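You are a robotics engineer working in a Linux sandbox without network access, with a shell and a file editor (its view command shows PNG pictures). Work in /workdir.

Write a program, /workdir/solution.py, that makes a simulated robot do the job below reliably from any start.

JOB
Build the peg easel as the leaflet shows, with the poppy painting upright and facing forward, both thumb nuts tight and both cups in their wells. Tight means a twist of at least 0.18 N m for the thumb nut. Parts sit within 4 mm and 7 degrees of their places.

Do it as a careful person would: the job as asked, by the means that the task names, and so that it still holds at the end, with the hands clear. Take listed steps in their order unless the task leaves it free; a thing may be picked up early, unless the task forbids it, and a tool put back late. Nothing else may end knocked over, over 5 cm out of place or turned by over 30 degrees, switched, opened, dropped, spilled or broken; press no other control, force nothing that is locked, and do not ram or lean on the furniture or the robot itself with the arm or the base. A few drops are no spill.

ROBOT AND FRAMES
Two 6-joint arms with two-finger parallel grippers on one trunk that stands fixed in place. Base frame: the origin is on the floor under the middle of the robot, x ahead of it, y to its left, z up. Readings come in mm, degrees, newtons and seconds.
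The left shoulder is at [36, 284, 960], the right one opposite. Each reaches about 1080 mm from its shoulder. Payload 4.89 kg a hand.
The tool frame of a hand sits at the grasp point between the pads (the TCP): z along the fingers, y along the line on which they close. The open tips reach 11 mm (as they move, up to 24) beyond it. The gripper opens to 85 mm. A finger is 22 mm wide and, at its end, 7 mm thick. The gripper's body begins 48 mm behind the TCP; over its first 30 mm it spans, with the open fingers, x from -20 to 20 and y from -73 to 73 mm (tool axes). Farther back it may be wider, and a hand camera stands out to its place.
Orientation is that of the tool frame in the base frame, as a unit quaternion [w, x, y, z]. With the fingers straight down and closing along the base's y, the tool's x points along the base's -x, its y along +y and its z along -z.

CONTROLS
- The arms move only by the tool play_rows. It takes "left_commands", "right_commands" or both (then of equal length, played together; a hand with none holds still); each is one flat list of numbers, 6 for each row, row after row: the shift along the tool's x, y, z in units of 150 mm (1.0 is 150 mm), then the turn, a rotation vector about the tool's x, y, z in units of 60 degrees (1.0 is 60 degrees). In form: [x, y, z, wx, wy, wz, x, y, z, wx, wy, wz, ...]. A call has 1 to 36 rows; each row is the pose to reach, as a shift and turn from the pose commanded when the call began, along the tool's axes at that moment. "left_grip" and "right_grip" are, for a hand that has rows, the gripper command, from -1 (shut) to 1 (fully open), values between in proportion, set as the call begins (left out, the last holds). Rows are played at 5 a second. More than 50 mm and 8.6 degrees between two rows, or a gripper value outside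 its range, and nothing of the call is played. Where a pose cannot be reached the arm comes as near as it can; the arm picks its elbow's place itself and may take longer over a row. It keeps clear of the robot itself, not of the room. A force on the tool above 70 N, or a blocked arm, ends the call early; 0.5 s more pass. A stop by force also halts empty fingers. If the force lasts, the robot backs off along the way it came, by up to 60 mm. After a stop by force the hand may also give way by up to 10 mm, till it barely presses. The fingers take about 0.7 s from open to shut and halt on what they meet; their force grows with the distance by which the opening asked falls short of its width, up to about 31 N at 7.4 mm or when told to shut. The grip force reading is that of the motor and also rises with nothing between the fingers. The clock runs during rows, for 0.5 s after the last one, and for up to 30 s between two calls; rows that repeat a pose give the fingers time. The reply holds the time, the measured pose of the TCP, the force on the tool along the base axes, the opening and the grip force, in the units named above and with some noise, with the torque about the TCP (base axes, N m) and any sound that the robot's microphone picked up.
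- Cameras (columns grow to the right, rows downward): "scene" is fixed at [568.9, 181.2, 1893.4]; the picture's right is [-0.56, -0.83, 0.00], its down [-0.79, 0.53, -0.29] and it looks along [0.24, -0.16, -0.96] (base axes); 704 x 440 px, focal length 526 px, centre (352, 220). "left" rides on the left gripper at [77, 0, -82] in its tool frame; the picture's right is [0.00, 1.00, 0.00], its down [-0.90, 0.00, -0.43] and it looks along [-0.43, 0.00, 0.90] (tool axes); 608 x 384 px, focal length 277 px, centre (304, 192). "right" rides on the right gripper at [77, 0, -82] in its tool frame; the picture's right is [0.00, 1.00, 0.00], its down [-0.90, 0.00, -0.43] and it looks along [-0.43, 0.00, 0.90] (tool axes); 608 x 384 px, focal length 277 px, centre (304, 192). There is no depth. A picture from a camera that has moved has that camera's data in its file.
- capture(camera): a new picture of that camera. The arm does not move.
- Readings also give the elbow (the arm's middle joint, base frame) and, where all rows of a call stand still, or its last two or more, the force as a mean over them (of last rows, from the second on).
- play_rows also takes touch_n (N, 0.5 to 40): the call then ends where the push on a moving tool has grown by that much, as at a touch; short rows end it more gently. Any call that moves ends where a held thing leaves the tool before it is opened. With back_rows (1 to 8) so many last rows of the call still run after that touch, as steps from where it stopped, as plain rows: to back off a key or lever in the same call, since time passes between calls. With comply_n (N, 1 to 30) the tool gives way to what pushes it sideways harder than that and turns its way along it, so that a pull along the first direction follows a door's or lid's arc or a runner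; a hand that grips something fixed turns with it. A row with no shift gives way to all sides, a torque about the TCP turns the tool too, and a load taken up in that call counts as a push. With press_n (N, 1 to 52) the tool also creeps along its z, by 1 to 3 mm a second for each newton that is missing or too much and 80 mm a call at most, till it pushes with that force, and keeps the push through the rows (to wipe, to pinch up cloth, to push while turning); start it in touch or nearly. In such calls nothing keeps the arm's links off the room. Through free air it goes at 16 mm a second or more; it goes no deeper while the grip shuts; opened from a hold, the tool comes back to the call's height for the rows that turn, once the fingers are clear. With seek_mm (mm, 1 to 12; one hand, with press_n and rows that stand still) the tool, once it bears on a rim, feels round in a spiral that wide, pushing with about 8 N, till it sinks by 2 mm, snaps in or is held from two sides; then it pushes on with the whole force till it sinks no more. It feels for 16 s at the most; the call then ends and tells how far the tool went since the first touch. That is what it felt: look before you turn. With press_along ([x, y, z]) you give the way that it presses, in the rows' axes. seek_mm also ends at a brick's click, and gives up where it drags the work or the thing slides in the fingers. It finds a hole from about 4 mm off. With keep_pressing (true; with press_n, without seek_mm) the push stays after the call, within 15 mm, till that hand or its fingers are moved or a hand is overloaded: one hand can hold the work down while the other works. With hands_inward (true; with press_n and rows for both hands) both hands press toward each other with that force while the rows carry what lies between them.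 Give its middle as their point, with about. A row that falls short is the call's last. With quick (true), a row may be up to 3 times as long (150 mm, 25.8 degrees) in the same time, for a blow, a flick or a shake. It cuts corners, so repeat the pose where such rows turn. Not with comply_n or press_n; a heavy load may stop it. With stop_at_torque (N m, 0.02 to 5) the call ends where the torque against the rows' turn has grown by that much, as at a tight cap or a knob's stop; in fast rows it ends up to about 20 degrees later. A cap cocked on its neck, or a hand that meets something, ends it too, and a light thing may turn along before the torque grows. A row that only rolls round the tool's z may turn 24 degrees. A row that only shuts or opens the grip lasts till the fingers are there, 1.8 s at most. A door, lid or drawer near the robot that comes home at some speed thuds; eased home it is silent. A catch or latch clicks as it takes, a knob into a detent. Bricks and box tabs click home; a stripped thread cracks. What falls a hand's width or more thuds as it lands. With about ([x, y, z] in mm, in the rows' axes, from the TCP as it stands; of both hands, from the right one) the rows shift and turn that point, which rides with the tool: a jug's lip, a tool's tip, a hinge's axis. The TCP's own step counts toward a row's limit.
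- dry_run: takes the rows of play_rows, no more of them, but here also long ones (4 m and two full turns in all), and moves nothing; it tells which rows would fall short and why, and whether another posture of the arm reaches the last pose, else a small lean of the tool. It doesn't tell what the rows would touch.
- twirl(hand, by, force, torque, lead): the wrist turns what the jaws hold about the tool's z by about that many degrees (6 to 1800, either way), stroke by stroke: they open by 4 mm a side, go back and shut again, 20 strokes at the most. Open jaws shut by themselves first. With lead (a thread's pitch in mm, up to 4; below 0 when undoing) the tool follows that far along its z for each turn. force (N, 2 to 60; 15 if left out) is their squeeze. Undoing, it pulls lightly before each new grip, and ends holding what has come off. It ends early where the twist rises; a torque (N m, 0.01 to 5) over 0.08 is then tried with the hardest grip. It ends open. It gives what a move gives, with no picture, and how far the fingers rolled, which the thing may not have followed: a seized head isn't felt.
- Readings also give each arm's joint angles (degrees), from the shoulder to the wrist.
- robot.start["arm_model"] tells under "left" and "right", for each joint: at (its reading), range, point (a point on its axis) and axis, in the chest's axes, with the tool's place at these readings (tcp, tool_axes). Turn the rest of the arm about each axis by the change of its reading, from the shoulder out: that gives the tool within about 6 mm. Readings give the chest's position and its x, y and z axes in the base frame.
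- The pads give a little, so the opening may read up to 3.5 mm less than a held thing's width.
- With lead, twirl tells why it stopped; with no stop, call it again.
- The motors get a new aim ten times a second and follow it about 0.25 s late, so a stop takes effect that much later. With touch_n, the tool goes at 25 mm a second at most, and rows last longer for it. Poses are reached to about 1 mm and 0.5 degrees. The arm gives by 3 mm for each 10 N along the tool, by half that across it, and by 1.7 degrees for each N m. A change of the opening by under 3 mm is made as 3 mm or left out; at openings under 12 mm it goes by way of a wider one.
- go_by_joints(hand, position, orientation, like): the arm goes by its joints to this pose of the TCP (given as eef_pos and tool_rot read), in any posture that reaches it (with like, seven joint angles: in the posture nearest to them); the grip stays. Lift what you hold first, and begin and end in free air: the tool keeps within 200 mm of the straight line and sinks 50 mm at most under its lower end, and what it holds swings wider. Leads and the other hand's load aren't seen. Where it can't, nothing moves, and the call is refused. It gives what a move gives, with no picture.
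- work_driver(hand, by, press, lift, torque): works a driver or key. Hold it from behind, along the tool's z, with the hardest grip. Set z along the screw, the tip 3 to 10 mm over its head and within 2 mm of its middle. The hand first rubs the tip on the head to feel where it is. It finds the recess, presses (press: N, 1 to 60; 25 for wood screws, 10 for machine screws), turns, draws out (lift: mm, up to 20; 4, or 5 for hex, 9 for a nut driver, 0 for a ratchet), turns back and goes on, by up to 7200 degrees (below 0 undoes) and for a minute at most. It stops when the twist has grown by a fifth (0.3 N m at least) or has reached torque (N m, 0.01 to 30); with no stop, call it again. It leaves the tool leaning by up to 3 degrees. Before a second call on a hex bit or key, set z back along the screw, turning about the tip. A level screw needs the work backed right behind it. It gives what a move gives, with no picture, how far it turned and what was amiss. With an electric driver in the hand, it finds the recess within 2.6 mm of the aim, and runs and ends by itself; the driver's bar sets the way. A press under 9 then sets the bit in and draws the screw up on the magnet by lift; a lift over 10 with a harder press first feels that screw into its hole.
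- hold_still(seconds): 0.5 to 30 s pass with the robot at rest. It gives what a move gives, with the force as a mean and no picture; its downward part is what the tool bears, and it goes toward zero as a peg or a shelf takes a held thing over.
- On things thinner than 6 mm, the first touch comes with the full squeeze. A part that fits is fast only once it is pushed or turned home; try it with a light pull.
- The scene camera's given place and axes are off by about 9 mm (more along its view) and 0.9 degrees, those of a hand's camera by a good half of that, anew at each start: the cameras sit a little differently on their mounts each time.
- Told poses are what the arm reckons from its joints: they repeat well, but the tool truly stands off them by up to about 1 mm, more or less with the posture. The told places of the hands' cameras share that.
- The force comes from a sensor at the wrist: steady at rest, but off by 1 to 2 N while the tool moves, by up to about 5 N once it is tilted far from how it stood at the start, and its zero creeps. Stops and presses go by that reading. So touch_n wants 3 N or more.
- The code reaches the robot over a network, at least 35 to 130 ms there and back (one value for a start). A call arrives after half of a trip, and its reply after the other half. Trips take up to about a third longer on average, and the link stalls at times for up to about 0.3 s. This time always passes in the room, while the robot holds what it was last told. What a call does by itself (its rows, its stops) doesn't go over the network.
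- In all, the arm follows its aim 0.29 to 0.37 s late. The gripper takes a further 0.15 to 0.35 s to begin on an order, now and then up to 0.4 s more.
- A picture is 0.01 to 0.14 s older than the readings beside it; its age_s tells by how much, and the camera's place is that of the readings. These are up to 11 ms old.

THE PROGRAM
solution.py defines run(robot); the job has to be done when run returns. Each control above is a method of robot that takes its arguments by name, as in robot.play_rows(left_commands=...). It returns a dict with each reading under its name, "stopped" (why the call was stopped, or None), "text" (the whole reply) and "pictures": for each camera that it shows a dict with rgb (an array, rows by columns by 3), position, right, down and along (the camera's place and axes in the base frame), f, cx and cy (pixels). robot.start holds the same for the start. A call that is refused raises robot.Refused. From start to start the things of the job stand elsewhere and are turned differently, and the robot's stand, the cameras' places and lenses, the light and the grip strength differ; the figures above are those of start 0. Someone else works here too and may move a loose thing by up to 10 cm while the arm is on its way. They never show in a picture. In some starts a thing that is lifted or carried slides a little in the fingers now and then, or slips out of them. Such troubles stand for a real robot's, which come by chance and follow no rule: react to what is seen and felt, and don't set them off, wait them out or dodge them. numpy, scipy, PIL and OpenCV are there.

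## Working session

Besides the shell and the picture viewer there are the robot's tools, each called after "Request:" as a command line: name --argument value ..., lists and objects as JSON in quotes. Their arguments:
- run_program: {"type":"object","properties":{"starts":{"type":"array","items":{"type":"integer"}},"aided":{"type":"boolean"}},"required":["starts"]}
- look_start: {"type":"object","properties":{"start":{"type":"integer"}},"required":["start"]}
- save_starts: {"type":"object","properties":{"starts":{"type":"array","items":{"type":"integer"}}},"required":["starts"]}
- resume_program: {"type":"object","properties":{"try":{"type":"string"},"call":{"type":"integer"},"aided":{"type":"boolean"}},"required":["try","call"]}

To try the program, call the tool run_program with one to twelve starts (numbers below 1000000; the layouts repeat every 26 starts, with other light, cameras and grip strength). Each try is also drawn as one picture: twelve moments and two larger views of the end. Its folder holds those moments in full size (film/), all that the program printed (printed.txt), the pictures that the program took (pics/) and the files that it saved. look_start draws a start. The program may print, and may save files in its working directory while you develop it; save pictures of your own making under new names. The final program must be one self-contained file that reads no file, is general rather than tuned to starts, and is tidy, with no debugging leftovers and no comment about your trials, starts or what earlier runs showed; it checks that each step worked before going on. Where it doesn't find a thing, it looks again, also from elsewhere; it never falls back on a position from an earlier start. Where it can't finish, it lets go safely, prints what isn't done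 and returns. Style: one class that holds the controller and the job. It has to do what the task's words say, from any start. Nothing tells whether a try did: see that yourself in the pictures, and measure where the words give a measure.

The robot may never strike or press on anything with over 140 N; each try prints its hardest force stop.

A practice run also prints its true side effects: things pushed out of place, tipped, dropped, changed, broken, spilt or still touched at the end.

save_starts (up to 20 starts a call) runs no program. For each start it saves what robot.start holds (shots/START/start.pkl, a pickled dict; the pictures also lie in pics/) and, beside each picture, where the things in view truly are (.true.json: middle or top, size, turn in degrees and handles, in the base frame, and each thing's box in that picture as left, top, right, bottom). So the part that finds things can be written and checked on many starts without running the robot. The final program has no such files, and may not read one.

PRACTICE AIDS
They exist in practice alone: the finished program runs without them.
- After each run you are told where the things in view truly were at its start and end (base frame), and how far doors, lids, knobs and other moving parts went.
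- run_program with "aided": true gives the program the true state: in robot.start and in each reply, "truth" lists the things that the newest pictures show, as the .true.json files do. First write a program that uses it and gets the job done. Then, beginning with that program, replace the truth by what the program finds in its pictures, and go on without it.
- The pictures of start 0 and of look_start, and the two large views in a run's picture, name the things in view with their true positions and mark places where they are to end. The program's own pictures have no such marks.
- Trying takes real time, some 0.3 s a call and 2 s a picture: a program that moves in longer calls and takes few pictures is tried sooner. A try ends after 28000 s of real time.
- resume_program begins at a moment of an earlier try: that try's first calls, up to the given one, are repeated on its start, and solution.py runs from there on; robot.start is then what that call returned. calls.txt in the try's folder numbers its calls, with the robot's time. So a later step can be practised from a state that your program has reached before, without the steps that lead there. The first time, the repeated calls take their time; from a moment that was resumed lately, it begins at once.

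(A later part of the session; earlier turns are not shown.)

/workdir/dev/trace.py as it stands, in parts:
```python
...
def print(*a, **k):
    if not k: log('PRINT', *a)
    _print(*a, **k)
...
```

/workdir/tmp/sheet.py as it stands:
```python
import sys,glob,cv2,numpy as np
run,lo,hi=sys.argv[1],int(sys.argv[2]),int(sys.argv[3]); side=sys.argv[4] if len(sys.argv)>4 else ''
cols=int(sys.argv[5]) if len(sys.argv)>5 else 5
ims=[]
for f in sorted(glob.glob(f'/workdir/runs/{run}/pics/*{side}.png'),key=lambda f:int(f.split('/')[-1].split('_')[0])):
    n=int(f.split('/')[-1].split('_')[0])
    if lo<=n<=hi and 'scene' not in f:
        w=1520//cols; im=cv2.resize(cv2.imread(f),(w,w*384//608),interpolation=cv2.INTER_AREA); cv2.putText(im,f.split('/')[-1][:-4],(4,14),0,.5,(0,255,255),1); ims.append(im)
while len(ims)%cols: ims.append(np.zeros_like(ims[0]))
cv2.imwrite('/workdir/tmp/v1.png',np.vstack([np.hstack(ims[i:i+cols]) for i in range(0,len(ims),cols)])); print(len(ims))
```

```bash
cd /workdir; echo 2039; sed -n '/=== install painting/,$p' runs/078_start2039/log.txt | grep -E "inspect .* painting|last look|grasp" | cut -c1-170 | head -12; echo; echo all last looks; grep -h "last look painting" runs/06[0-5]_*/log.txt | awk '{print $5}' | tr -d '[' | sort -n | tr '\n' ' '; echo; grep -h "last look painting" runs/078_*/log.txt | awk '{print $5}' | tr -d '[' | sort -n | tr '\n' ' '; echo; echo 2037; sed -n '/=== install painting/,/=== install rail/p' runs/078_start2037/log.txt | grep -v -E "pegs|fit base" | cut -c1-190 | head -60
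```

```text
2039
[438] inspect right painting [ 799.51 -395.7   808.98] yaw -174.1 tilt 0.2 like 0.57 2
[438] grasp right painting cost 1.1 open 30 tip [  0.   0. 113.] z [ 0.  0. -1.] x [1. 0. 0.] 
[442]   last look painting [0.02 0.18 0.85] points 128
[442] SETBACK in grasp : the painting is no longer where it was
[460] inspect right painting [ 799.92 -395.4   810.58] yaw -174.2 tilt 0.2 like 0.92 2
[460] grasp right painting cost 1.1 open 30 tip [  0.   0. 113.] z [ 0.  0. -1.] x [1. 0. 0.] 
[463]   last look painting [0.02 0.87 0.49] points 128
[463] SETBACK in grasp : the painting is no longer where it was
[479] inspect right painting [ 800.21 -395.47  807.71] yaw -174.2 tilt 0.2 like 0.9 2
[479] grasp right painting cost 2.1 open 30 tip [ -1.48   0.   114.91] z [-0.17  0.   -0.98] x [ 0.98  0.   -0.17] 
[482]   last look painting [0.02 0.88 0.49] points 158
[482] SETBACK in grasp : the painting is no longer where it was

all last looks
0.39 0.41 0.46 0.46 0.46 0.47 0.47 0.47 0.47 0.48 0.48 0.48 0.48 0.48 0.48 0.48 0.48 0.48 0.48 0.48 0.48 0.48 0.48 0.48 0.48 0.48 0.48 0.48 0.48 0.48 0.48 0.48 0.48 0.48 0.48 0.48 0.48 0.48 0.49 0.95 
0.02 0.02 0.02 0.02 0.02 0.02 0.02 0.02 0.46 0.47 0.47 0.48 0.48 0.48 0.48 0.48 0.48 0.48 0.48 0.48 0.48 
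2037
[452] === install painting t 956.2 real 1361
[458] inspect right painting [ 789.34 -436.54  810.95] yaw 179.2 tilt 0.1 like 0.42 2
[458] grasp right painting cost 1.1 open 30 tip [  0.   0. 113.] z [ 0.  0. -1.] x [1. 0. 0.] 
[462]   last look painting [0.48 0.02 0.8 ] points 96
[464]     r  {'touch_n': 6} pos [ 789.6 -436.9  883.9] F [ 0.7  0.2 -0.2] T [-0.02  0.1   0.01] gap 30.4  
[465]     r  {'right_grip': -1.0} pos [ 789.4 -436.9  883.7] F [ 0.5  0.2 -0.2] T [-0.03  0.13  0.  ] gap 16.0  
[467]   grip like 0.46 change [ 1.64  0.11  3.73  0.06  1.76 -0.07]
[473]   grip like 0.4 change [-1.14 -0.22 -2.74 -0.03 -1.2   0.1 ]
[477]   grip2 like 0.76 change [-1.   -0.13 -0.57  0.02 -0.84  0.08]
[485]   grip2 like 0.86 change [ 0.46  0.14 -0.42 -0.47  0.14 -0.05]
[489]   aligned [-0.74 -0.23 -0.48 -0.12  0.35 -0.28]
[490]     r  {'touch_n': 5} pos [721.3 -53.8 983.6] F [ 0.3  1.3 -1. ] T [-0.19  0.05 -0.05] gap 16.0  
[490]   left 4.3
[492]   grip2 like 0.91 change [ 0.92  0.07 -0.05 -0.06 -0.25  0.02]
[492]   entered True 3.5
[493]     r  {'touch_n': 6} pos [722.1 -53.7 979.8] F [-0.2  1.1  3.1] T [-0.17  0.09 -0.06] gap 16.0  
[494]   left -0.1
[504] EXAMINED painting like 0.82 height -0.5 miss [0.9 0.9] lean 0.2 HOME
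[504]     TRUE poppy field painting [734.0, -55.0, 908.0] 81.0 12 on mast [ -1.2 -16.6 148.6]
[504] === install holder t 1056.3 real 1467
[510] inspect right holder [ 836.22 -342.79  757.26] yaw -0.7 tilt 0.3 like 0.96 2
[510] grasp right holder cost 1.2 open 68 tip [0. 0. 3.] z [ 0.  0. -1.] x [-1.  0. -0.] 
[514]   last look holder [0.97 0.97 0.94] points 186
[516]     r  {'touch_n': 6} pos [ 835.7 -343.3  769.4] F [0.1 0.8 0.2] T [-0.12  0.   -0.01] gap 68.5  
[517]     r  {'right_grip': -1.0} pos [ 835.7 -343.2  769.5] F [ 0.1  0.9 -0.3] T [-0.14  0.    0.  ] gap 54.0  
[519]   grip like 0.77 change [-0.05 -0.    0.69 -0.92  0.21  0.2 ]
[522]   grip like 0.71 change [-0.01  0.03  0.13 -0.3  -0.15  0.02]
[529]   grip2 like 0.7 change [-0.13 -0.32 -1.26  1.31  0.02 -0.21]
[535]   grip2 like 0.69 change [-0.06 -0.38 -0.88  0.75  0.4  -0.18]
[535]   aligned [-0.1   0.21 -0.05  0.08  0.43  0.17]
[536]     r  {'touch_n': 5} pos [ 708.7  -51.7 1003.5] F [ 0.6  0.7 -1.1] T [-0.12  0.09 -0.04] gap 54.0  
[536]   left 19.9
[538]   grip2 like 0.81 change [-0.01 -0.03 -0.07 -0.25  0.15 -0.05]
[538]   entered True 20.0
[539]     r  {'touch_n': 6} pos [713.8 -52.7 984.6] F [0.3 1.2 0.9] T [-0.16  0.12 -0.05] gap 54.0 stopped in row 8 (right hand): TOUCH 
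[539]   left 0.6
[549] EXAMINED holder like 0.9 height -0.7 miss [0.3 0.4] lean 0.4 HOME
[549]     TRUE top canvas holder [715.0, -52.0, 973.0] 81.0 12 on mast [ -1.1 -11.9 216.4]
[549] === install rail t 1150.5 real 1577
```

```bash
cd /workdir; ls runs/078_start2039/ | grep -E "o04[3-6]"; python3 - <<'E'
import glob
fs=sorted(glob.glob('/workdir/runs/078_start2039/pics/*.png'),key=lambda f:int(f.split('/')[-1].split('_')[0]))
print([f.split('/')[-1] for f in fs[118:135]])
E
grep -n capture runs/078_start2039/calls.txt | awk '$0~/^4[3-4]/' | head; python3 tmp/sheet.py 078_start2039 470 490 "" 3;  sed -n '/=== install rail/,$p' runs/078_start2037/log.txt | grep -E "===|review|PULL|PUSH|hands|tightened|EXAM|SETB" | cut -c1-170; cat src/77_nut.py
```

```text
o0438_inspect_painting.jpg
o0453_inspect_base.jpg
o0460_inspect_painting.jpg
['443_right.png', '444_left.png', '446_right.png', '447_left.png', '455_left.png', '458_left.png', '461_right.png', '463_right.png', '465_right.png', '467_right.png', '469_right.png', '471_right.png', '475_right.png', '477_right.png', '479_right.png', '481_right.png', '483_right.png']
431:431 926.8 s capture
433:433 929.9 s capture
435:435 935.1 s capture
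438:438 942.0 s capture
442:442 951.6 s capture
449:449 970.4 s capture
9
[549] === install rail t 1150.5 real 1577
[598] EXAMINED rail like 0.89 height -0.2 miss [0.1 1.1] lean 1.1 HOME
[598] === install nut t 1243.9 real 1674
[654] EXAMINED nut like 0.8 height 5.0 miss [0.5] lean 0.9 not home
[654]   hands right 1 -0.5 nut [-0.87  0.   -0.48] [-0.48  0.    0.87] grip [ 0. -0. -1.] [-0.44  0.9  -0.  ]
[688]   tightened True t 1449.9
[694] EXAMINED nut like 0.85 height 1.2 miss [0.9] lean 1.7 HOME
[701] EXAMINED peg like 0.59 height 1.2 miss [1.5] lean 3.6 HOME
[706] EXAMINED peg like 0.63 height 2.8 miss [1.5] lean 5.6 not home
[706] PULL
[706]   hands left -1 7.1 peg [ 0.87  0.   -0.48] [0.48 0.   0.87] grip [ 0.   -0.37  0.93] [ 0.   -0.93 -0.37]
[737] EXAMINED peg like 0.62 height 0.5 miss [0.9] lean 0.6 HOME
[737] === install nut t 1551.5 real 2096
[798] EXAMINED nut like 0.7 height 6.3 miss [0.5] lean 1.3 not home
[798]   hands left -1 -0.4 nut [ 0.87  0.   -0.48] [0.48 0.   0.87] grip [-0. -0. -1.] [ 0.23  0.97 -0.  ]
[832]   tightened True t 1764.8
[838] EXAMINED nut like 0.89 height 0.2 miss [1.6] lean 0.6 HOME
[842] EXAMINED peg like 0.64 height 3.1 miss [1.2] lean 3.8 not home
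[842] PULL
[842]   hands right 1 8.1 peg [-0.87  0.   -0.48] [-0.48  0.    0.87] grip [ 0.   -0.47  0.88] [ 0.   -0.88 -0.47]
[874] EXAMINED peg like 0.67 height -0.1 miss [0.3] lean 1.3 HOME
[881] EXAMINED peg like 0.49 height 1.4 miss [0.9] lean 4.1 HOME
[881] === install cup t 1864.9 real 2572
[921] EXAMINED cup like 0.86 height 0.1 miss [0.3] lean 0.4 HOME
[921] === install cup t 1942.9 real 2646
[968] EXAMINED cup like 0.87 height -0.1 miss [0.8] lean 0.4 HOME
[968] review
[972] reviewed [True, True, True, True, True, True, True, True, True, True, True, True]

    # ------------------------------------------------------------ work with both hands

    def ledge_pose(self):
        return self.base.pose @ self.seat_of(next(task for task in self.tasks if task.model is LEDGE), EYE)

    def choose_hands(self, task, options, gap, spots, rolls):
        """The best option (side, grip, cost) for a hand at a mounted part, with the other one's grasp on the ledge."""
        plans = []
        for side, grip, cost in options:
            tool = self.approach(task, EYE, grip, 0)
            cost += self.strain(side, [tool @ shift(z=-back) for back in (6, 25, 55)], gap, [task.part], 2)
            bodies = [self.body(side, tool @ twist([0, 0, z, 0, 0, roll]), gap) for roll in rolls for z in (0, -55)]
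            for spot, tilt in product(spots, (45, 53, 61)) if cost < np.inf else ():
                for grasp in pinch([spot, 0, 5], tilt * np.sign(spot), 54):
                    path = [self.ledge_pose() @ grasp.pose @ shift(z=-back) for back in (0, 30, 60)]
                    room = min(self.between(body, self.other_arm(side, pose)) for body in bodies for pose in path[::2])
                    if room > 12:
                        strain = self.strain(OTHER[side], path, LEDGE_OPENING, self.all_of(LEDGE)) + 40 / room
                        plans.append(Record(cost=cost + strain - tilt / 30, side=side, grip=grip, gap=gap,
                                            end=np.sign(spot), grasp=grasp))
        plan = min((plan for plan in plans if plan.cost < np.inf), key=lambda plan: plan.cost, default=None)
        if plan is None:
            raise Setback(f"the hands cannot reach the {task.model.name} and the ledge at once")
        return plan

    def reach_in(self, side, goal):
        self.line(side, goal @ shift(z=-22))
        if self.line(side, goal, step=5, touch_n=6) and apart(self.tool(side), goal)[0] > 2.5:
            raise Setback("the fingers met something at the easel")

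    @contextmanager
    def hands_at(self, task, plan, pictures, height):
        """Sets open fingers round a part, height mm short of its seat, while the other hand holds the ledge.

        That keeps the light easel from sliding along, and takes the weight off the pegs.
        """
        side, helper = plan.side, OTHER[plan.side]
        waiting = self.ledge_pose() @ plan.grasp.pose @ shift(z=-60)
        self.park_other(helper)
        self.travel(helper, waiting, gap=LEDGE_OPENING)
        self.travel(side, self.approach(task, EYE, plan.grip, 0) @ shift(z=-55), gap=max(plan.gap, NUT_OPENING))
        if apart(self.aim[helper], waiting)[0] > 5:
            raise Setback("the arms block each other")
        latest = [self.capture(side), self.capture(helper)]
        self.find_easel(latest + pictures)
        self.fit_easel(latest + pictures, task.part)
        self.check_easel(latest)
        hold, pivot = self.ledge_pose() @ plan.grasp.pose, self.ledge_pose() @ shift(95 * plan.end, 0, 10)
        try:
            self.set_gap(side, plan.gap)
            self.reach_in(helper, hold)
            self.set_gap(helper, 0)
            if abs(self.gap(helper) - 53) > 5:
                raise Setback("the fingers missed the ledge")
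            self.play(helper, [pivot @ shift(z=2) @ turn("y", 1.2 * plan.end) @ inverse(pivot) @ hold] * 3)
            self.reach_in(side, self.approach(task, EYE, plan.grip, height))
            yield
            task.part.seat = self.seat_of(task, task.twin)
        finally:
            self.draw_back(side, plan.gap)
            if self.gap(helper) < LEDGE_OPENING - 5:
                self.play(helper, [hold] * 3)
            self.draw_back(helper, LEDGE_OPENING)

    def pull_home(self, task, pictures, height):
        """Draws a peg under the ledge into its hole, by the end that stands out behind the upright."""
        options = []
        for side, tilt, roll in product(SIDES, (22, 28, 34), (90, -90)):
            corner = shift(0, 6.1 - 8 * np.tan(np.radians(tilt)), -UPRIGHT_DEPTH) @ turn("x", tilt)
            options.append((side, inverse(corner @ shift(0, -11, -tip(PEG_OPENING)) @ turn("z", roll)), tilt / 6))
        plan, way = self.choose_hands(task, options, PEG_OPENING, [95 * task.hosts[0]], [0]), self.way(task)
        with self.hands_at(task, plan, pictures, -2):
            self.line(plan.side, shift(*-6 * way) @ self.aim[plan.side], step=0.7, touch_n=3)
            self.set_gap(plan.side, 0)
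            if self.gap(plan.side) > 1:
                self.line(plan.side, shift(*(height + 3) * way) @ self.aim[plan.side], step=0.7, touch_n=4)

    def wrist_roll(self, side, pose):
        """The last joint's angle at a pose, counted so that turning a nut on lowers it."""
        return SIDES[side] * self.solve_joints(side, pose)[0][5]

    def stroke(self, side, goal, gap, sink=0.0, **options):
        """Sets the fingers and rolls the wrist to the angle goal, sinking by sink mm; tells why it stopped, if so."""
        degrees = self.wrist_roll(side, self.aim[side]) - goal
        shares = np.linspace(0, 1, 1 + int(np.ceil(abs(degrees) / 23.9)))
        rows = np.outer(shares, [0, 0, sink / 150, 0, 0, degrees / 60])
        options.update({side + "_commands": rows.ravel().tolist(), side + "_grip": gap / 42.5 - 1})
        stopped = self.call("play_rows", **options)["stopped"]
        self.aim[side] = self.tool(side) if stopped else self.aim[side] @ shift(z=sink) @ turn("z", degrees)
        return stopped

    def run_down(self, side, height):
        """Turns a nut down that is height mm short of its seat; tells whether it came tight there.

        Weak fingers slip on it before the first of the torques is reached, so the next ones ask for less.
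        """
        lead = 2 * STROKE / 360 * THREAD_PITCH
        for _ in range(int((THREAD_LENGTH + 3) / lead)):
            self.stroke(side, STROKE, NUT_OPENING)
            stopped = self.stroke(side, -STROKE, 21, min(lead, height), stop_at_torque=0.12)
            height = max(height - lead, 0)
            if stopped:
                break
        for torque in NUT_TORQUES:
            reply = self.call("twirl", hand=side, by=90, force=15, torque=torque, lead=0.0)
            self.aim[side] = self.tool(side)
            if "twist" in (reply["stopped"] or ""):
                return height < 1.5
        return False

    def tighten(self, task, pictures):
        """Tightens a nut that sits on its stud."""
        height = float(np.clip(self.offsets(task, self.where(task.part))[0], 0, THREAD_LENGTH))
        tool = self.approach(task, EYE, inverse(NUT_GRASP), 0)
        options = [(side, inverse(turn("z", -self.wrist_roll(side, tool)) @ NUT_GRASP), 0) for side in SIDES]
        plan = self.choose_hands(task, options, NUT_OPENING, (87, -87), range(0, 360, 45))
        with self.hands_at(task, plan, pictures, height):
            task.fast = self.run_down(plan.side, height)
```

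View /workdir/tmp/v1.png

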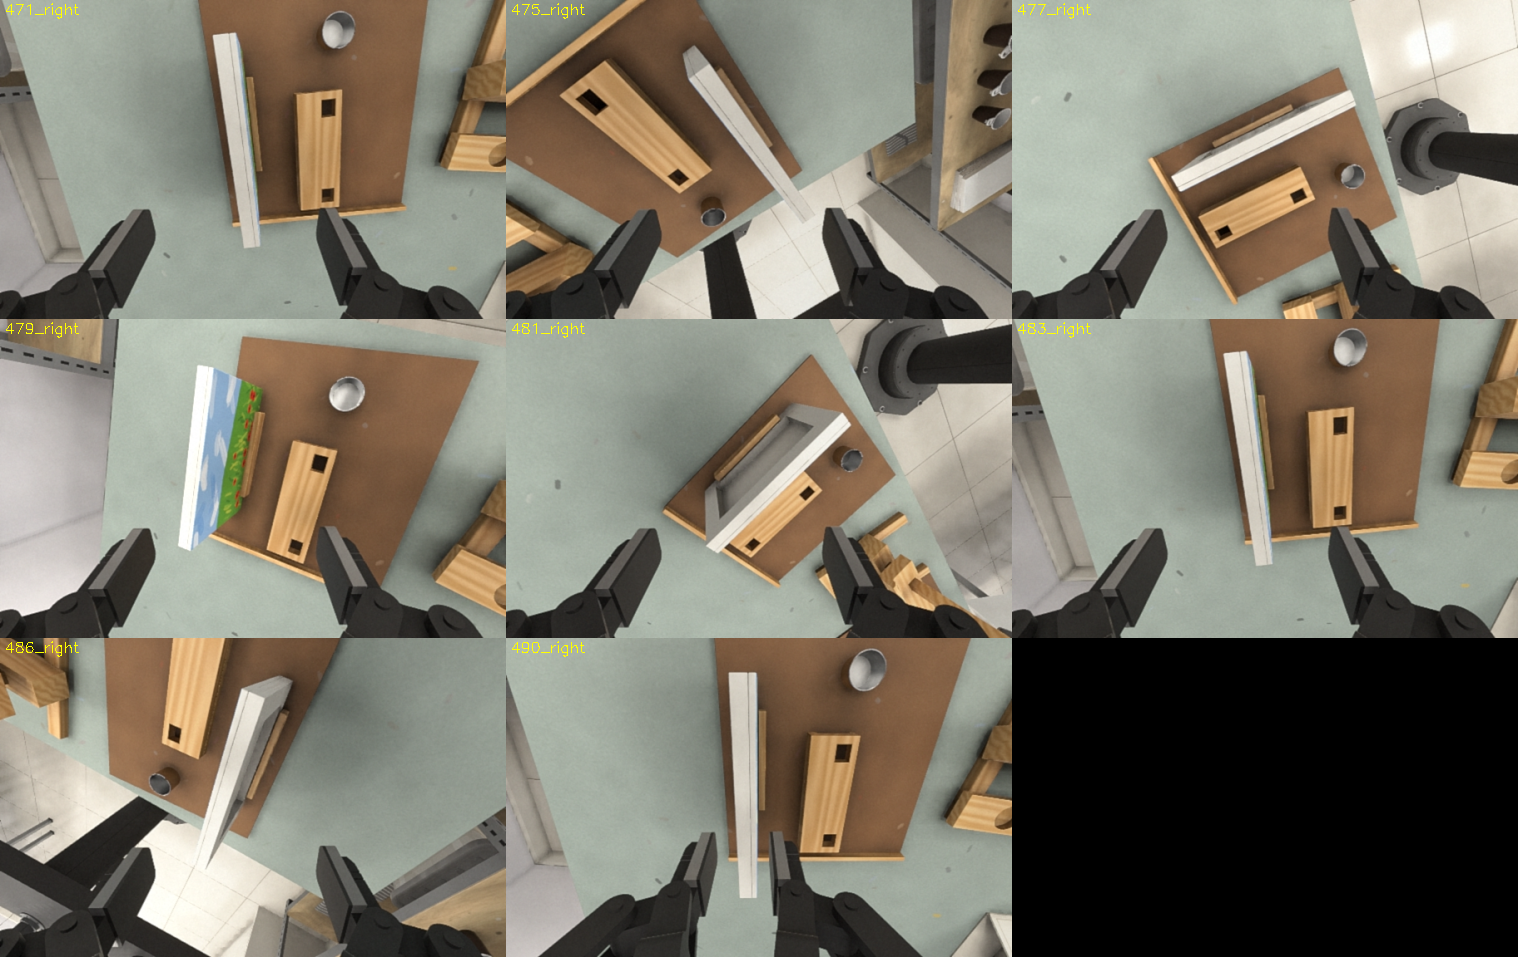

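```bash
cd /workdir; ls; wc -l src/*.py; cat src/40_find.py
```

```text
__pycache__
dev
pics
runs
shots
solution.py
src
start0
tmp
   450 src/10_head.py
   362 src/20_arm.py
   241 src/30_see.py
   264 src/40_find.py
   202 src/50_look.py
   180 src/60_plan.py
   191 src/70_hand.py
   299 src/75_mount.py
   119 src/77_nut.py
   187 src/80_job.py
  2495 total

    # ------------------------------------------------------------ finding things

    def new_thing(self, model, pose):
        return Record(model=model, pose=pose, grip=None, seat=None, tries=0, fell=False)

    def all_of(self, model):
        return [thing for thing in self.things if thing.model is model]

    def is_held(self, thing):
        return any(thing is held for held in self.held.values())

    def middle(self, thing):
        return carry(self.where(thing), thing.model.middle)

    def lies_flat(self, thing):
        return thing.model is PAINTING and abs(self.where(thing)[2, 1]) > 0.4

    def from_above(self, picture, name, grid, height):
        """A layer of a picture as seen from straight above at this height, and how well it is seen."""
        lens = self.lens(picture)
        points = np.dstack([*grid, np.full(grid[0].shape, height)])
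        pixels, depth = project(picture, lens, points)
        size = np.array(picture.rgb.shape[1::-1])
        u, v = np.int32(np.clip(pixels, 0, size - 1)).transpose(2, 0, 1)
        known = (depth > 30) & ((pixels > 2) & (pixels < size - 3)).all(-1)
        for mask in ("fingers", "backdrop") if name == "metal" else ("fingers",):
            known &= self.layer(picture, mask)[v, u] == 0
        weight = known * np.clip((lens[2, 3] - height) / length(points - lens[:3, 3]) - 0.45, 0, 0.4)
        return sample(cv2.GaussianBlur(self.layer(picture, name), (0, 0), 0.8), pixels), np.float32(weight)

    def grid(self, window, cell):
        (x0, y0), (x1, y1) = window
        return np.meshgrid(np.arange(x0, x1, cell), np.arange(y0, y1, cell), indexing="ij")

    def slopes_from_above(self, pictures, colour, grid, height):
        """The mean direction of the edges at a height; doubled angles for colours of no fixed contrast."""
        total, weights = 0, 0.15
        for picture in pictures:
            image, weight = self.from_above(picture, colour, grid, height)
            slope = np.gradient(cv2.GaussianBlur(image, (0, 0), 0.7))
            slope = slope[0] + 1j * slope[1]
            slope /= np.abs(slope) + 10
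            total = total + (slope ** 2 if colour == "canvas" else -slope) * weight
            weights = weights + weight
        return np.complex64(total / weights)

    def outline_guesses(self, model, rest, pictures, window, count):
        """Poses at which a model's outline from above suits the pictures."""
        cell = 3.0
        pad = int(model.radius / cell) + 3
        grid = self.grid(np.array(window) + [[-pad * cell], [pad * cell]], cell)
        points, _, out, kinds = outline(model, carry(inverse(rest), [0, 0, 9000]), 1e5)
        points, out = carry(rest, points), unit(out @ rest[:3, :3].T * [1, 1, 0])
        keep = (kinds > 0) & (length(out) > 0.5) & (points[:, 2] > 3)
        keep &= (kinds == 2) | (np.arange(len(kinds)) % 3 == 0)
        spots, normals = (a[keep, 0] + 1j * a[keep, 1] for a in (points, out))
        floor = self.table.height + (0 if model is BASE or model is BOARD else 4)
        levels = floor + 8 * np.round(points[keep, 2] / 8 + 0.01)
        slopes = {level: self.slopes_from_above(pictures, model.colour, grid, level) for level in set(levels)}
        rows, columns = np.array(grid[0].shape) - 2 * pad
        power = 2 if model.colour == "canvas" else 1
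        found = []
        for yaw in range(0, 360, 3):
            rotation = np.exp(1j * np.radians(yaw))
            score = np.zeros((rows, columns), np.complex64)
            for spot, normal, level in zip(spots * rotation / cell, (normals * rotation) ** -power, levels):
                i, j = round(spot.real) + pad, round(spot.imag) + pad
                score += slopes[level][i:i + rows, j:j + columns] * np.complex64(normal)
            score = np.ascontiguousarray(score.real)
            cells = np.argwhere(score >= cv2.dilate(score, np.ones((7, 7), np.uint8)))
            for i, j in cells[np.argsort(-score[tuple(cells.T)])[:4 * count]]:
                found.append((score[i, j], grid[0][i + pad, j + pad], grid[1][i + pad, j + pad], yaw))
        chosen = []
        for _, x, y, yaw in sorted(found, reverse=True)[:60 * count]:
            pose = shift(x, y, floor) @ turn("z", yaw) @ rest
            same = [c for c in chosen if length(carry(c, model.middle) - carry(pose, model.middle)) < 15]
            if len(chosen) < count and len(same) < 3 and all(apart(pose, c)[1] > 50 for c in same):
                if not self.crowded(self.new_thing(model, pose)):
                    chosen.append(pose)
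        return chosen

    def rays(self, pictures, thing):
        """Sight lines through a thing and its surroundings, with how much of the thing's colour each one shows."""
        model = thing.model
        disc = np.indices((27, 27, 1)).reshape(3, -1).T / 13 - [1, 1, 0]
        disc = disc[length(disc) <= 1] * (model.radius + 5)
        rows = [np.zeros((0, 8))]
        for view, picture in enumerate(pictures):
            lens, pose = self.lens(picture), self.pose_in(picture, thing)
            middle = carry(pose, model.middle)
            points = carry(frame(middle, middle - lens[:3, 3], lens[:3, 1]), disc)
            points = points[self.in_sight(picture, points + 6 * unit(lens[:3, 3] - points), thing, border=1)]
            if model is CUP and len(points):
                points = points[self.shown_at(picture, "backdrop", points) < 0.5]
            if len(points) > 40 and length(middle - lens[:3, 3]) < 460:
                tints = np.clip(self.shown_at(picture, model.colour, points), 0, 1)
                since = self.where(thing) @ inverse(pose)
                eyes = np.tile(np.r_[carry(since, lens[:3, 3]), view], (len(points), 1))
                rows.append(np.c_[carry(since, points), eyes, tints])
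        rows = np.vstack(rows)
        return Record(points=rows[:, :3], eyes=rows[:, 3:6], views=rows[:, 6], tints=rows[:, 7])

    def covered(self, rays, model, pose):
        """Which sight lines would show the colour of a model at pose."""
        back = inverse(pose)
        ends, eyes = carry(back, 2 * rays.points - rays.eyes), carry(back, rays.eyes)
        if model is CUP:
            return gleaming(ends, eyes, back[:3, 2])
        return np.any([hidden(ends, eyes, place, half + 0.5, True) for place, half in model.rods], axis=0)

    def overlap(self, rays, model, pose):
        """How well the silhouettes of a model at pose and its colour cover each other, from 0 to 1."""
        covered = self.covered(rays, model, pose)
        return covered @ rays.tints / (np.maximum(covered, rays.tints).sum() + 10)

    def centred(self, rays, model, pose):
        """The pose shifted so that the model's silhouettes are centred on the patches of its colour."""
        covered, stiffness, pull = self.covered(rays, model, pose), np.eye(3), np.zeros(3)
        for view in np.unique(rays.views):
            seen, meant = rays.tints * (rays.views == view), covered * (rays.views == view)
            if min(seen.sum(), meant.sum()) > 5:
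                sight = unit(seen @ (rays.points - rays.eyes))
                across = seen.sum() * (np.eye(3) - np.outer(sight, sight))
                stiffness += across
                pull += across @ ((seen / seen.sum() - meant / meant.sum()) @ rays.points)
        return shift(*np.linalg.solve(stiffness, pull)) @ pose

    def spots(self, colour, pictures, window, count):
        """Points at which the pictures agree on a patch of a colour; on the easel they may lie at any height."""
        grid = self.grid(window, 3.0)
        on_easel = length(np.dstack(grid) - self.base.pose[:2, 3]) < 140
        tallest = self.cloud(self.base)[:, 2].max() + 20 if on_easel.any() else 0
        heights, votes = np.arange(self.table.height + 12, max(tallest, self.table.height + 60), 21), []
        for level, height in enumerate(heights):
            views = [self.from_above(picture, colour, grid, height) for picture in pictures]
            vote = sum(image * weight for image, weight in views) / (0.2 + sum(weight for _, weight in views))
            votes.append(blobs(cv2.GaussianBlur(vote, (0, 0), 1.8), 10) * (on_easel | (level < 3)))
        score = np.max(votes, axis=0)
        cells = np.argwhere((score >= cv2.dilate(score, np.ones((15, 15), np.uint8))) & (score > 0.05))
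        return [np.array([grid[0][i, j], grid[1][i, j], heights[np.argmax([vote[i, j] for vote in votes])]])
                for i, j in cells[np.argsort(-score[tuple(cells.T)])[:count]]]

    def spot_guesses(self, model, pictures, window, count):
        """Poses at which a small coloured part covers spots of its colour."""
        axes = [turn("z", a) @ turn("y", b) for b, step in ((0, 360), (180, 360), (90, 20), (45, 30), (135, 45))
                for a in range(0, 360, step)]
        into, out, poses = shift(*model.middle), shift(*-model.middle), []
        for spot in self.spots(model.colour, pictures, window, count):
            start = shift(*spot) @ shift(z=-13 * (model is CUP)) @ out
            for _ in range(3):
                rays = self.rays(pictures, self.new_thing(model, start))
                start = self.centred(rays, model, start)
            tries = [self.centred(rays, model, self.centred(rays, model, start @ into @ axis @ out)) for axis in axes]
            poses += [pose for pose in tries[:1] if self.overlap(rays, model, pose) > 0.5]
            for pose in sorted(tries, key=lambda pose: -self.overlap(rays, model, pose))[:4 + 4 * (model is CUP)]:
                best = self.overlap(rays, model, pose)
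                for size in np.linspace(1, 0.2, 60 if best > 0.3 else 0):
                    other = pose @ into @ twist(self.random.normal(size=6) * size * [1, 1, 1, 8, 8, 0]) @ out
                    share = self.overlap(rays, model, other)
                    if share > best:
                        best, pose = share, other
                if best > 0.3:
                    poses.append(pose)
        return poses

    def crowded(self, thing):
        """Whether a thing would lie inside another one."""
        model = thing.model
        points, bulk = carry(thing.pose, 0.8 * model.cloud + 0.2 * model.middle), model.solids[0][0][:3, 3]
        others = [t for t in self.things if t is not thing and (t.model is BOARD) == (model is BOARD)
                  and {t.model.name, model.name} != {PEG.name, BLOCK.name}]
        if any(t.model is model and length(carry(self.where(t), bulk) - carry(thing.pose, bulk)) < 13 for t in others):
            return True
        depth = np.min([distances(points, self.where(t) @ place, half, is_rod)
                        for t in others for place, half, is_rod in t.model.solids] + [np.ones(len(points))], axis=0)
        return (depth < 0).mean() > 0.3 or depth.min() < -6

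    def colours_at(self, pictures, thing, points):
        """The colours of those points of a thing that the pictures show."""
        colours = [np.zeros((0, 3))]
        for picture in pictures:
            pose, lens = self.pose_in(picture, thing), self.lens(picture)
            world = carry(pose, points)
            seen = self.in_sight(picture, world, thing)
            seen &= ~np.any([hidden(points, carry(inverse(pose), lens[:3, 3]), *s) for s in thing.model.solids], axis=0)
            if seen.any():
                colours.append(self.shown_at(picture, "colours", world[seen]))
        return np.vstack(colours)

    def motif(self, pictures, thing):
        """How well the painting's colours bear out its pose: a green field low on its face, and a pale back."""
        front, back = (self.colours_at(pictures, thing, points) for points in (FIELD, STRETCHER))
        green, pale = front @ [0, 1, -1.35] > 0, 1.35 * back[:, 2] > back.max(1)
        return (0.5 + green.sum() + pale.sum()) / (1 + len(front) + len(back))

    def turn_by_motif(self, pictures, thing):
        """Turns the painting's pose over within its outline if the colours clearly ask for it."""
        start, tries = thing.pose, [(1.3 * self.motif(pictures, thing), 0, thing.pose)]
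        for axis in "xyz":
            thing.pose = start @ shift(*PAINTING.middle) @ turn(axis, 180) @ shift(*-PAINTING.middle)
            tries.append((self.motif(pictures, thing), len(tries), thing.pose))
        thing.pose = max(tries)[2]

    def likeness(self, pictures, thing):
        """How well the pictures bear out a thing's pose, from 0 to 1, by its edges and its colours."""
        model = thing.model
        share = self.agreement(pictures, thing)[0]
        if model is PAINTING:
            return share * self.motif(pictures, thing)
        if model.round and not (model is CUP and self.is_held(thing)):
            pose = self.where(thing)
            overturned = model is CUP and pose[2, 2] < -0.6
            return 0.4 * share + 0.6 * self.overlap(self.rays(pictures, thing), model, pose) - 0.04 * overturned
        return share

    def enough(self, model):
        """The likeness from which a thing counts as seen; it sinks with each search in vain."""
        return (1 - 0.07 * self.doubt) * model.enough

    def settle(self, pictures, thing, rough=False, drifts=()):
        """Fits the pose of a thing that rests somewhere, and tells its likeness."""
        lean = 20 if thing.model.round else 0.05 if thing.model is BASE or thing.model is BOARD else 3
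        rise, before = 0.5 if thing.model is BASE or thing.model is BOARD else 4, self.where(thing)
        if rough and self.lies_flat(thing):
            for slack in (14, 8):
                self.fit(pictures, [self.freedom(thing, [12, 12, 15, 10, 10, 6])], (5, 4, 3), slack)
            self.turn_by_motif(pictures, thing)
        self.fit(pictures, [self.freedom(thing, [6, 6, rise, lean, lean, max(lean, 4)]), *drifts],
                 (5, 4, 3, 2, 1.5) if rough else (3, 2, 1.5), slack=5 if rough else 0)
        if thing.model.round and thing.seat is None:
            thing.pose = frame(thing.pose[:3, 3], thing.pose[:3, 2], before[:3, 1])
        return self.likeness(pictures, thing)

    def unstick(self, pictures, thing, likeness):
        """Fits a thing again in case it has caught on the wrong edges: turned over if its ends look alike, and
        from poses nearby if it just falls short."""
        model, start, starts = thing.model, thing.pose, []
        if model is CUP or model is NUT:
            starts += [start @ shift(z=2 * model.middle[2] + extra) @ DOWN for extra in (0, 5)[:1 + (model is NUT)]]
        if 0.7 * model.enough < likeness < model.enough + 0.05:
            starts += [shift(*hop) @ start for hop in ring(5, 6)[0]]
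        tries = [(likeness, 0, start)]
        for thing.pose in starts:
            tries.append((self.settle(pictures, thing), -len(tries), thing.pose))
        likeness, _, thing.pose = max(tries)
        return likeness

    def search(self, model, pictures, window, rests, count=5):
        """Candidates for things of a model, with their likeness, the best first."""
        if model.round:
            poses = self.spot_guesses(model, pictures, window, count)
        else:
            poses = [pose for rest in rests for pose in self.outline_guesses(model, rest, pictures, window, count)]
        things = [self.new_thing(model, pose) for pose in poses]
        found = [[self.settle(pictures, thing, rough=not model.round), thing] for thing in things]
        for rank, pair in enumerate(sorted(found, key=lambda pair: -pair[0])):
            if rank < 3 or model.round and pair[0] > model.enough:
                pair[0] = self.unstick(pictures, pair[1], pair[0])
        return sorted((pair for pair in found if self.is_on_table(pair[1])), key=lambda pair: -pair[0])

    def is_on_table(self, thing):
        lowest = carry(thing.pose, thing.model.cloud)[:, 2].min()
        return lowest > self.table.height - 4 and self.middle(thing)[0] > (self.table.near or 0) - 2
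```

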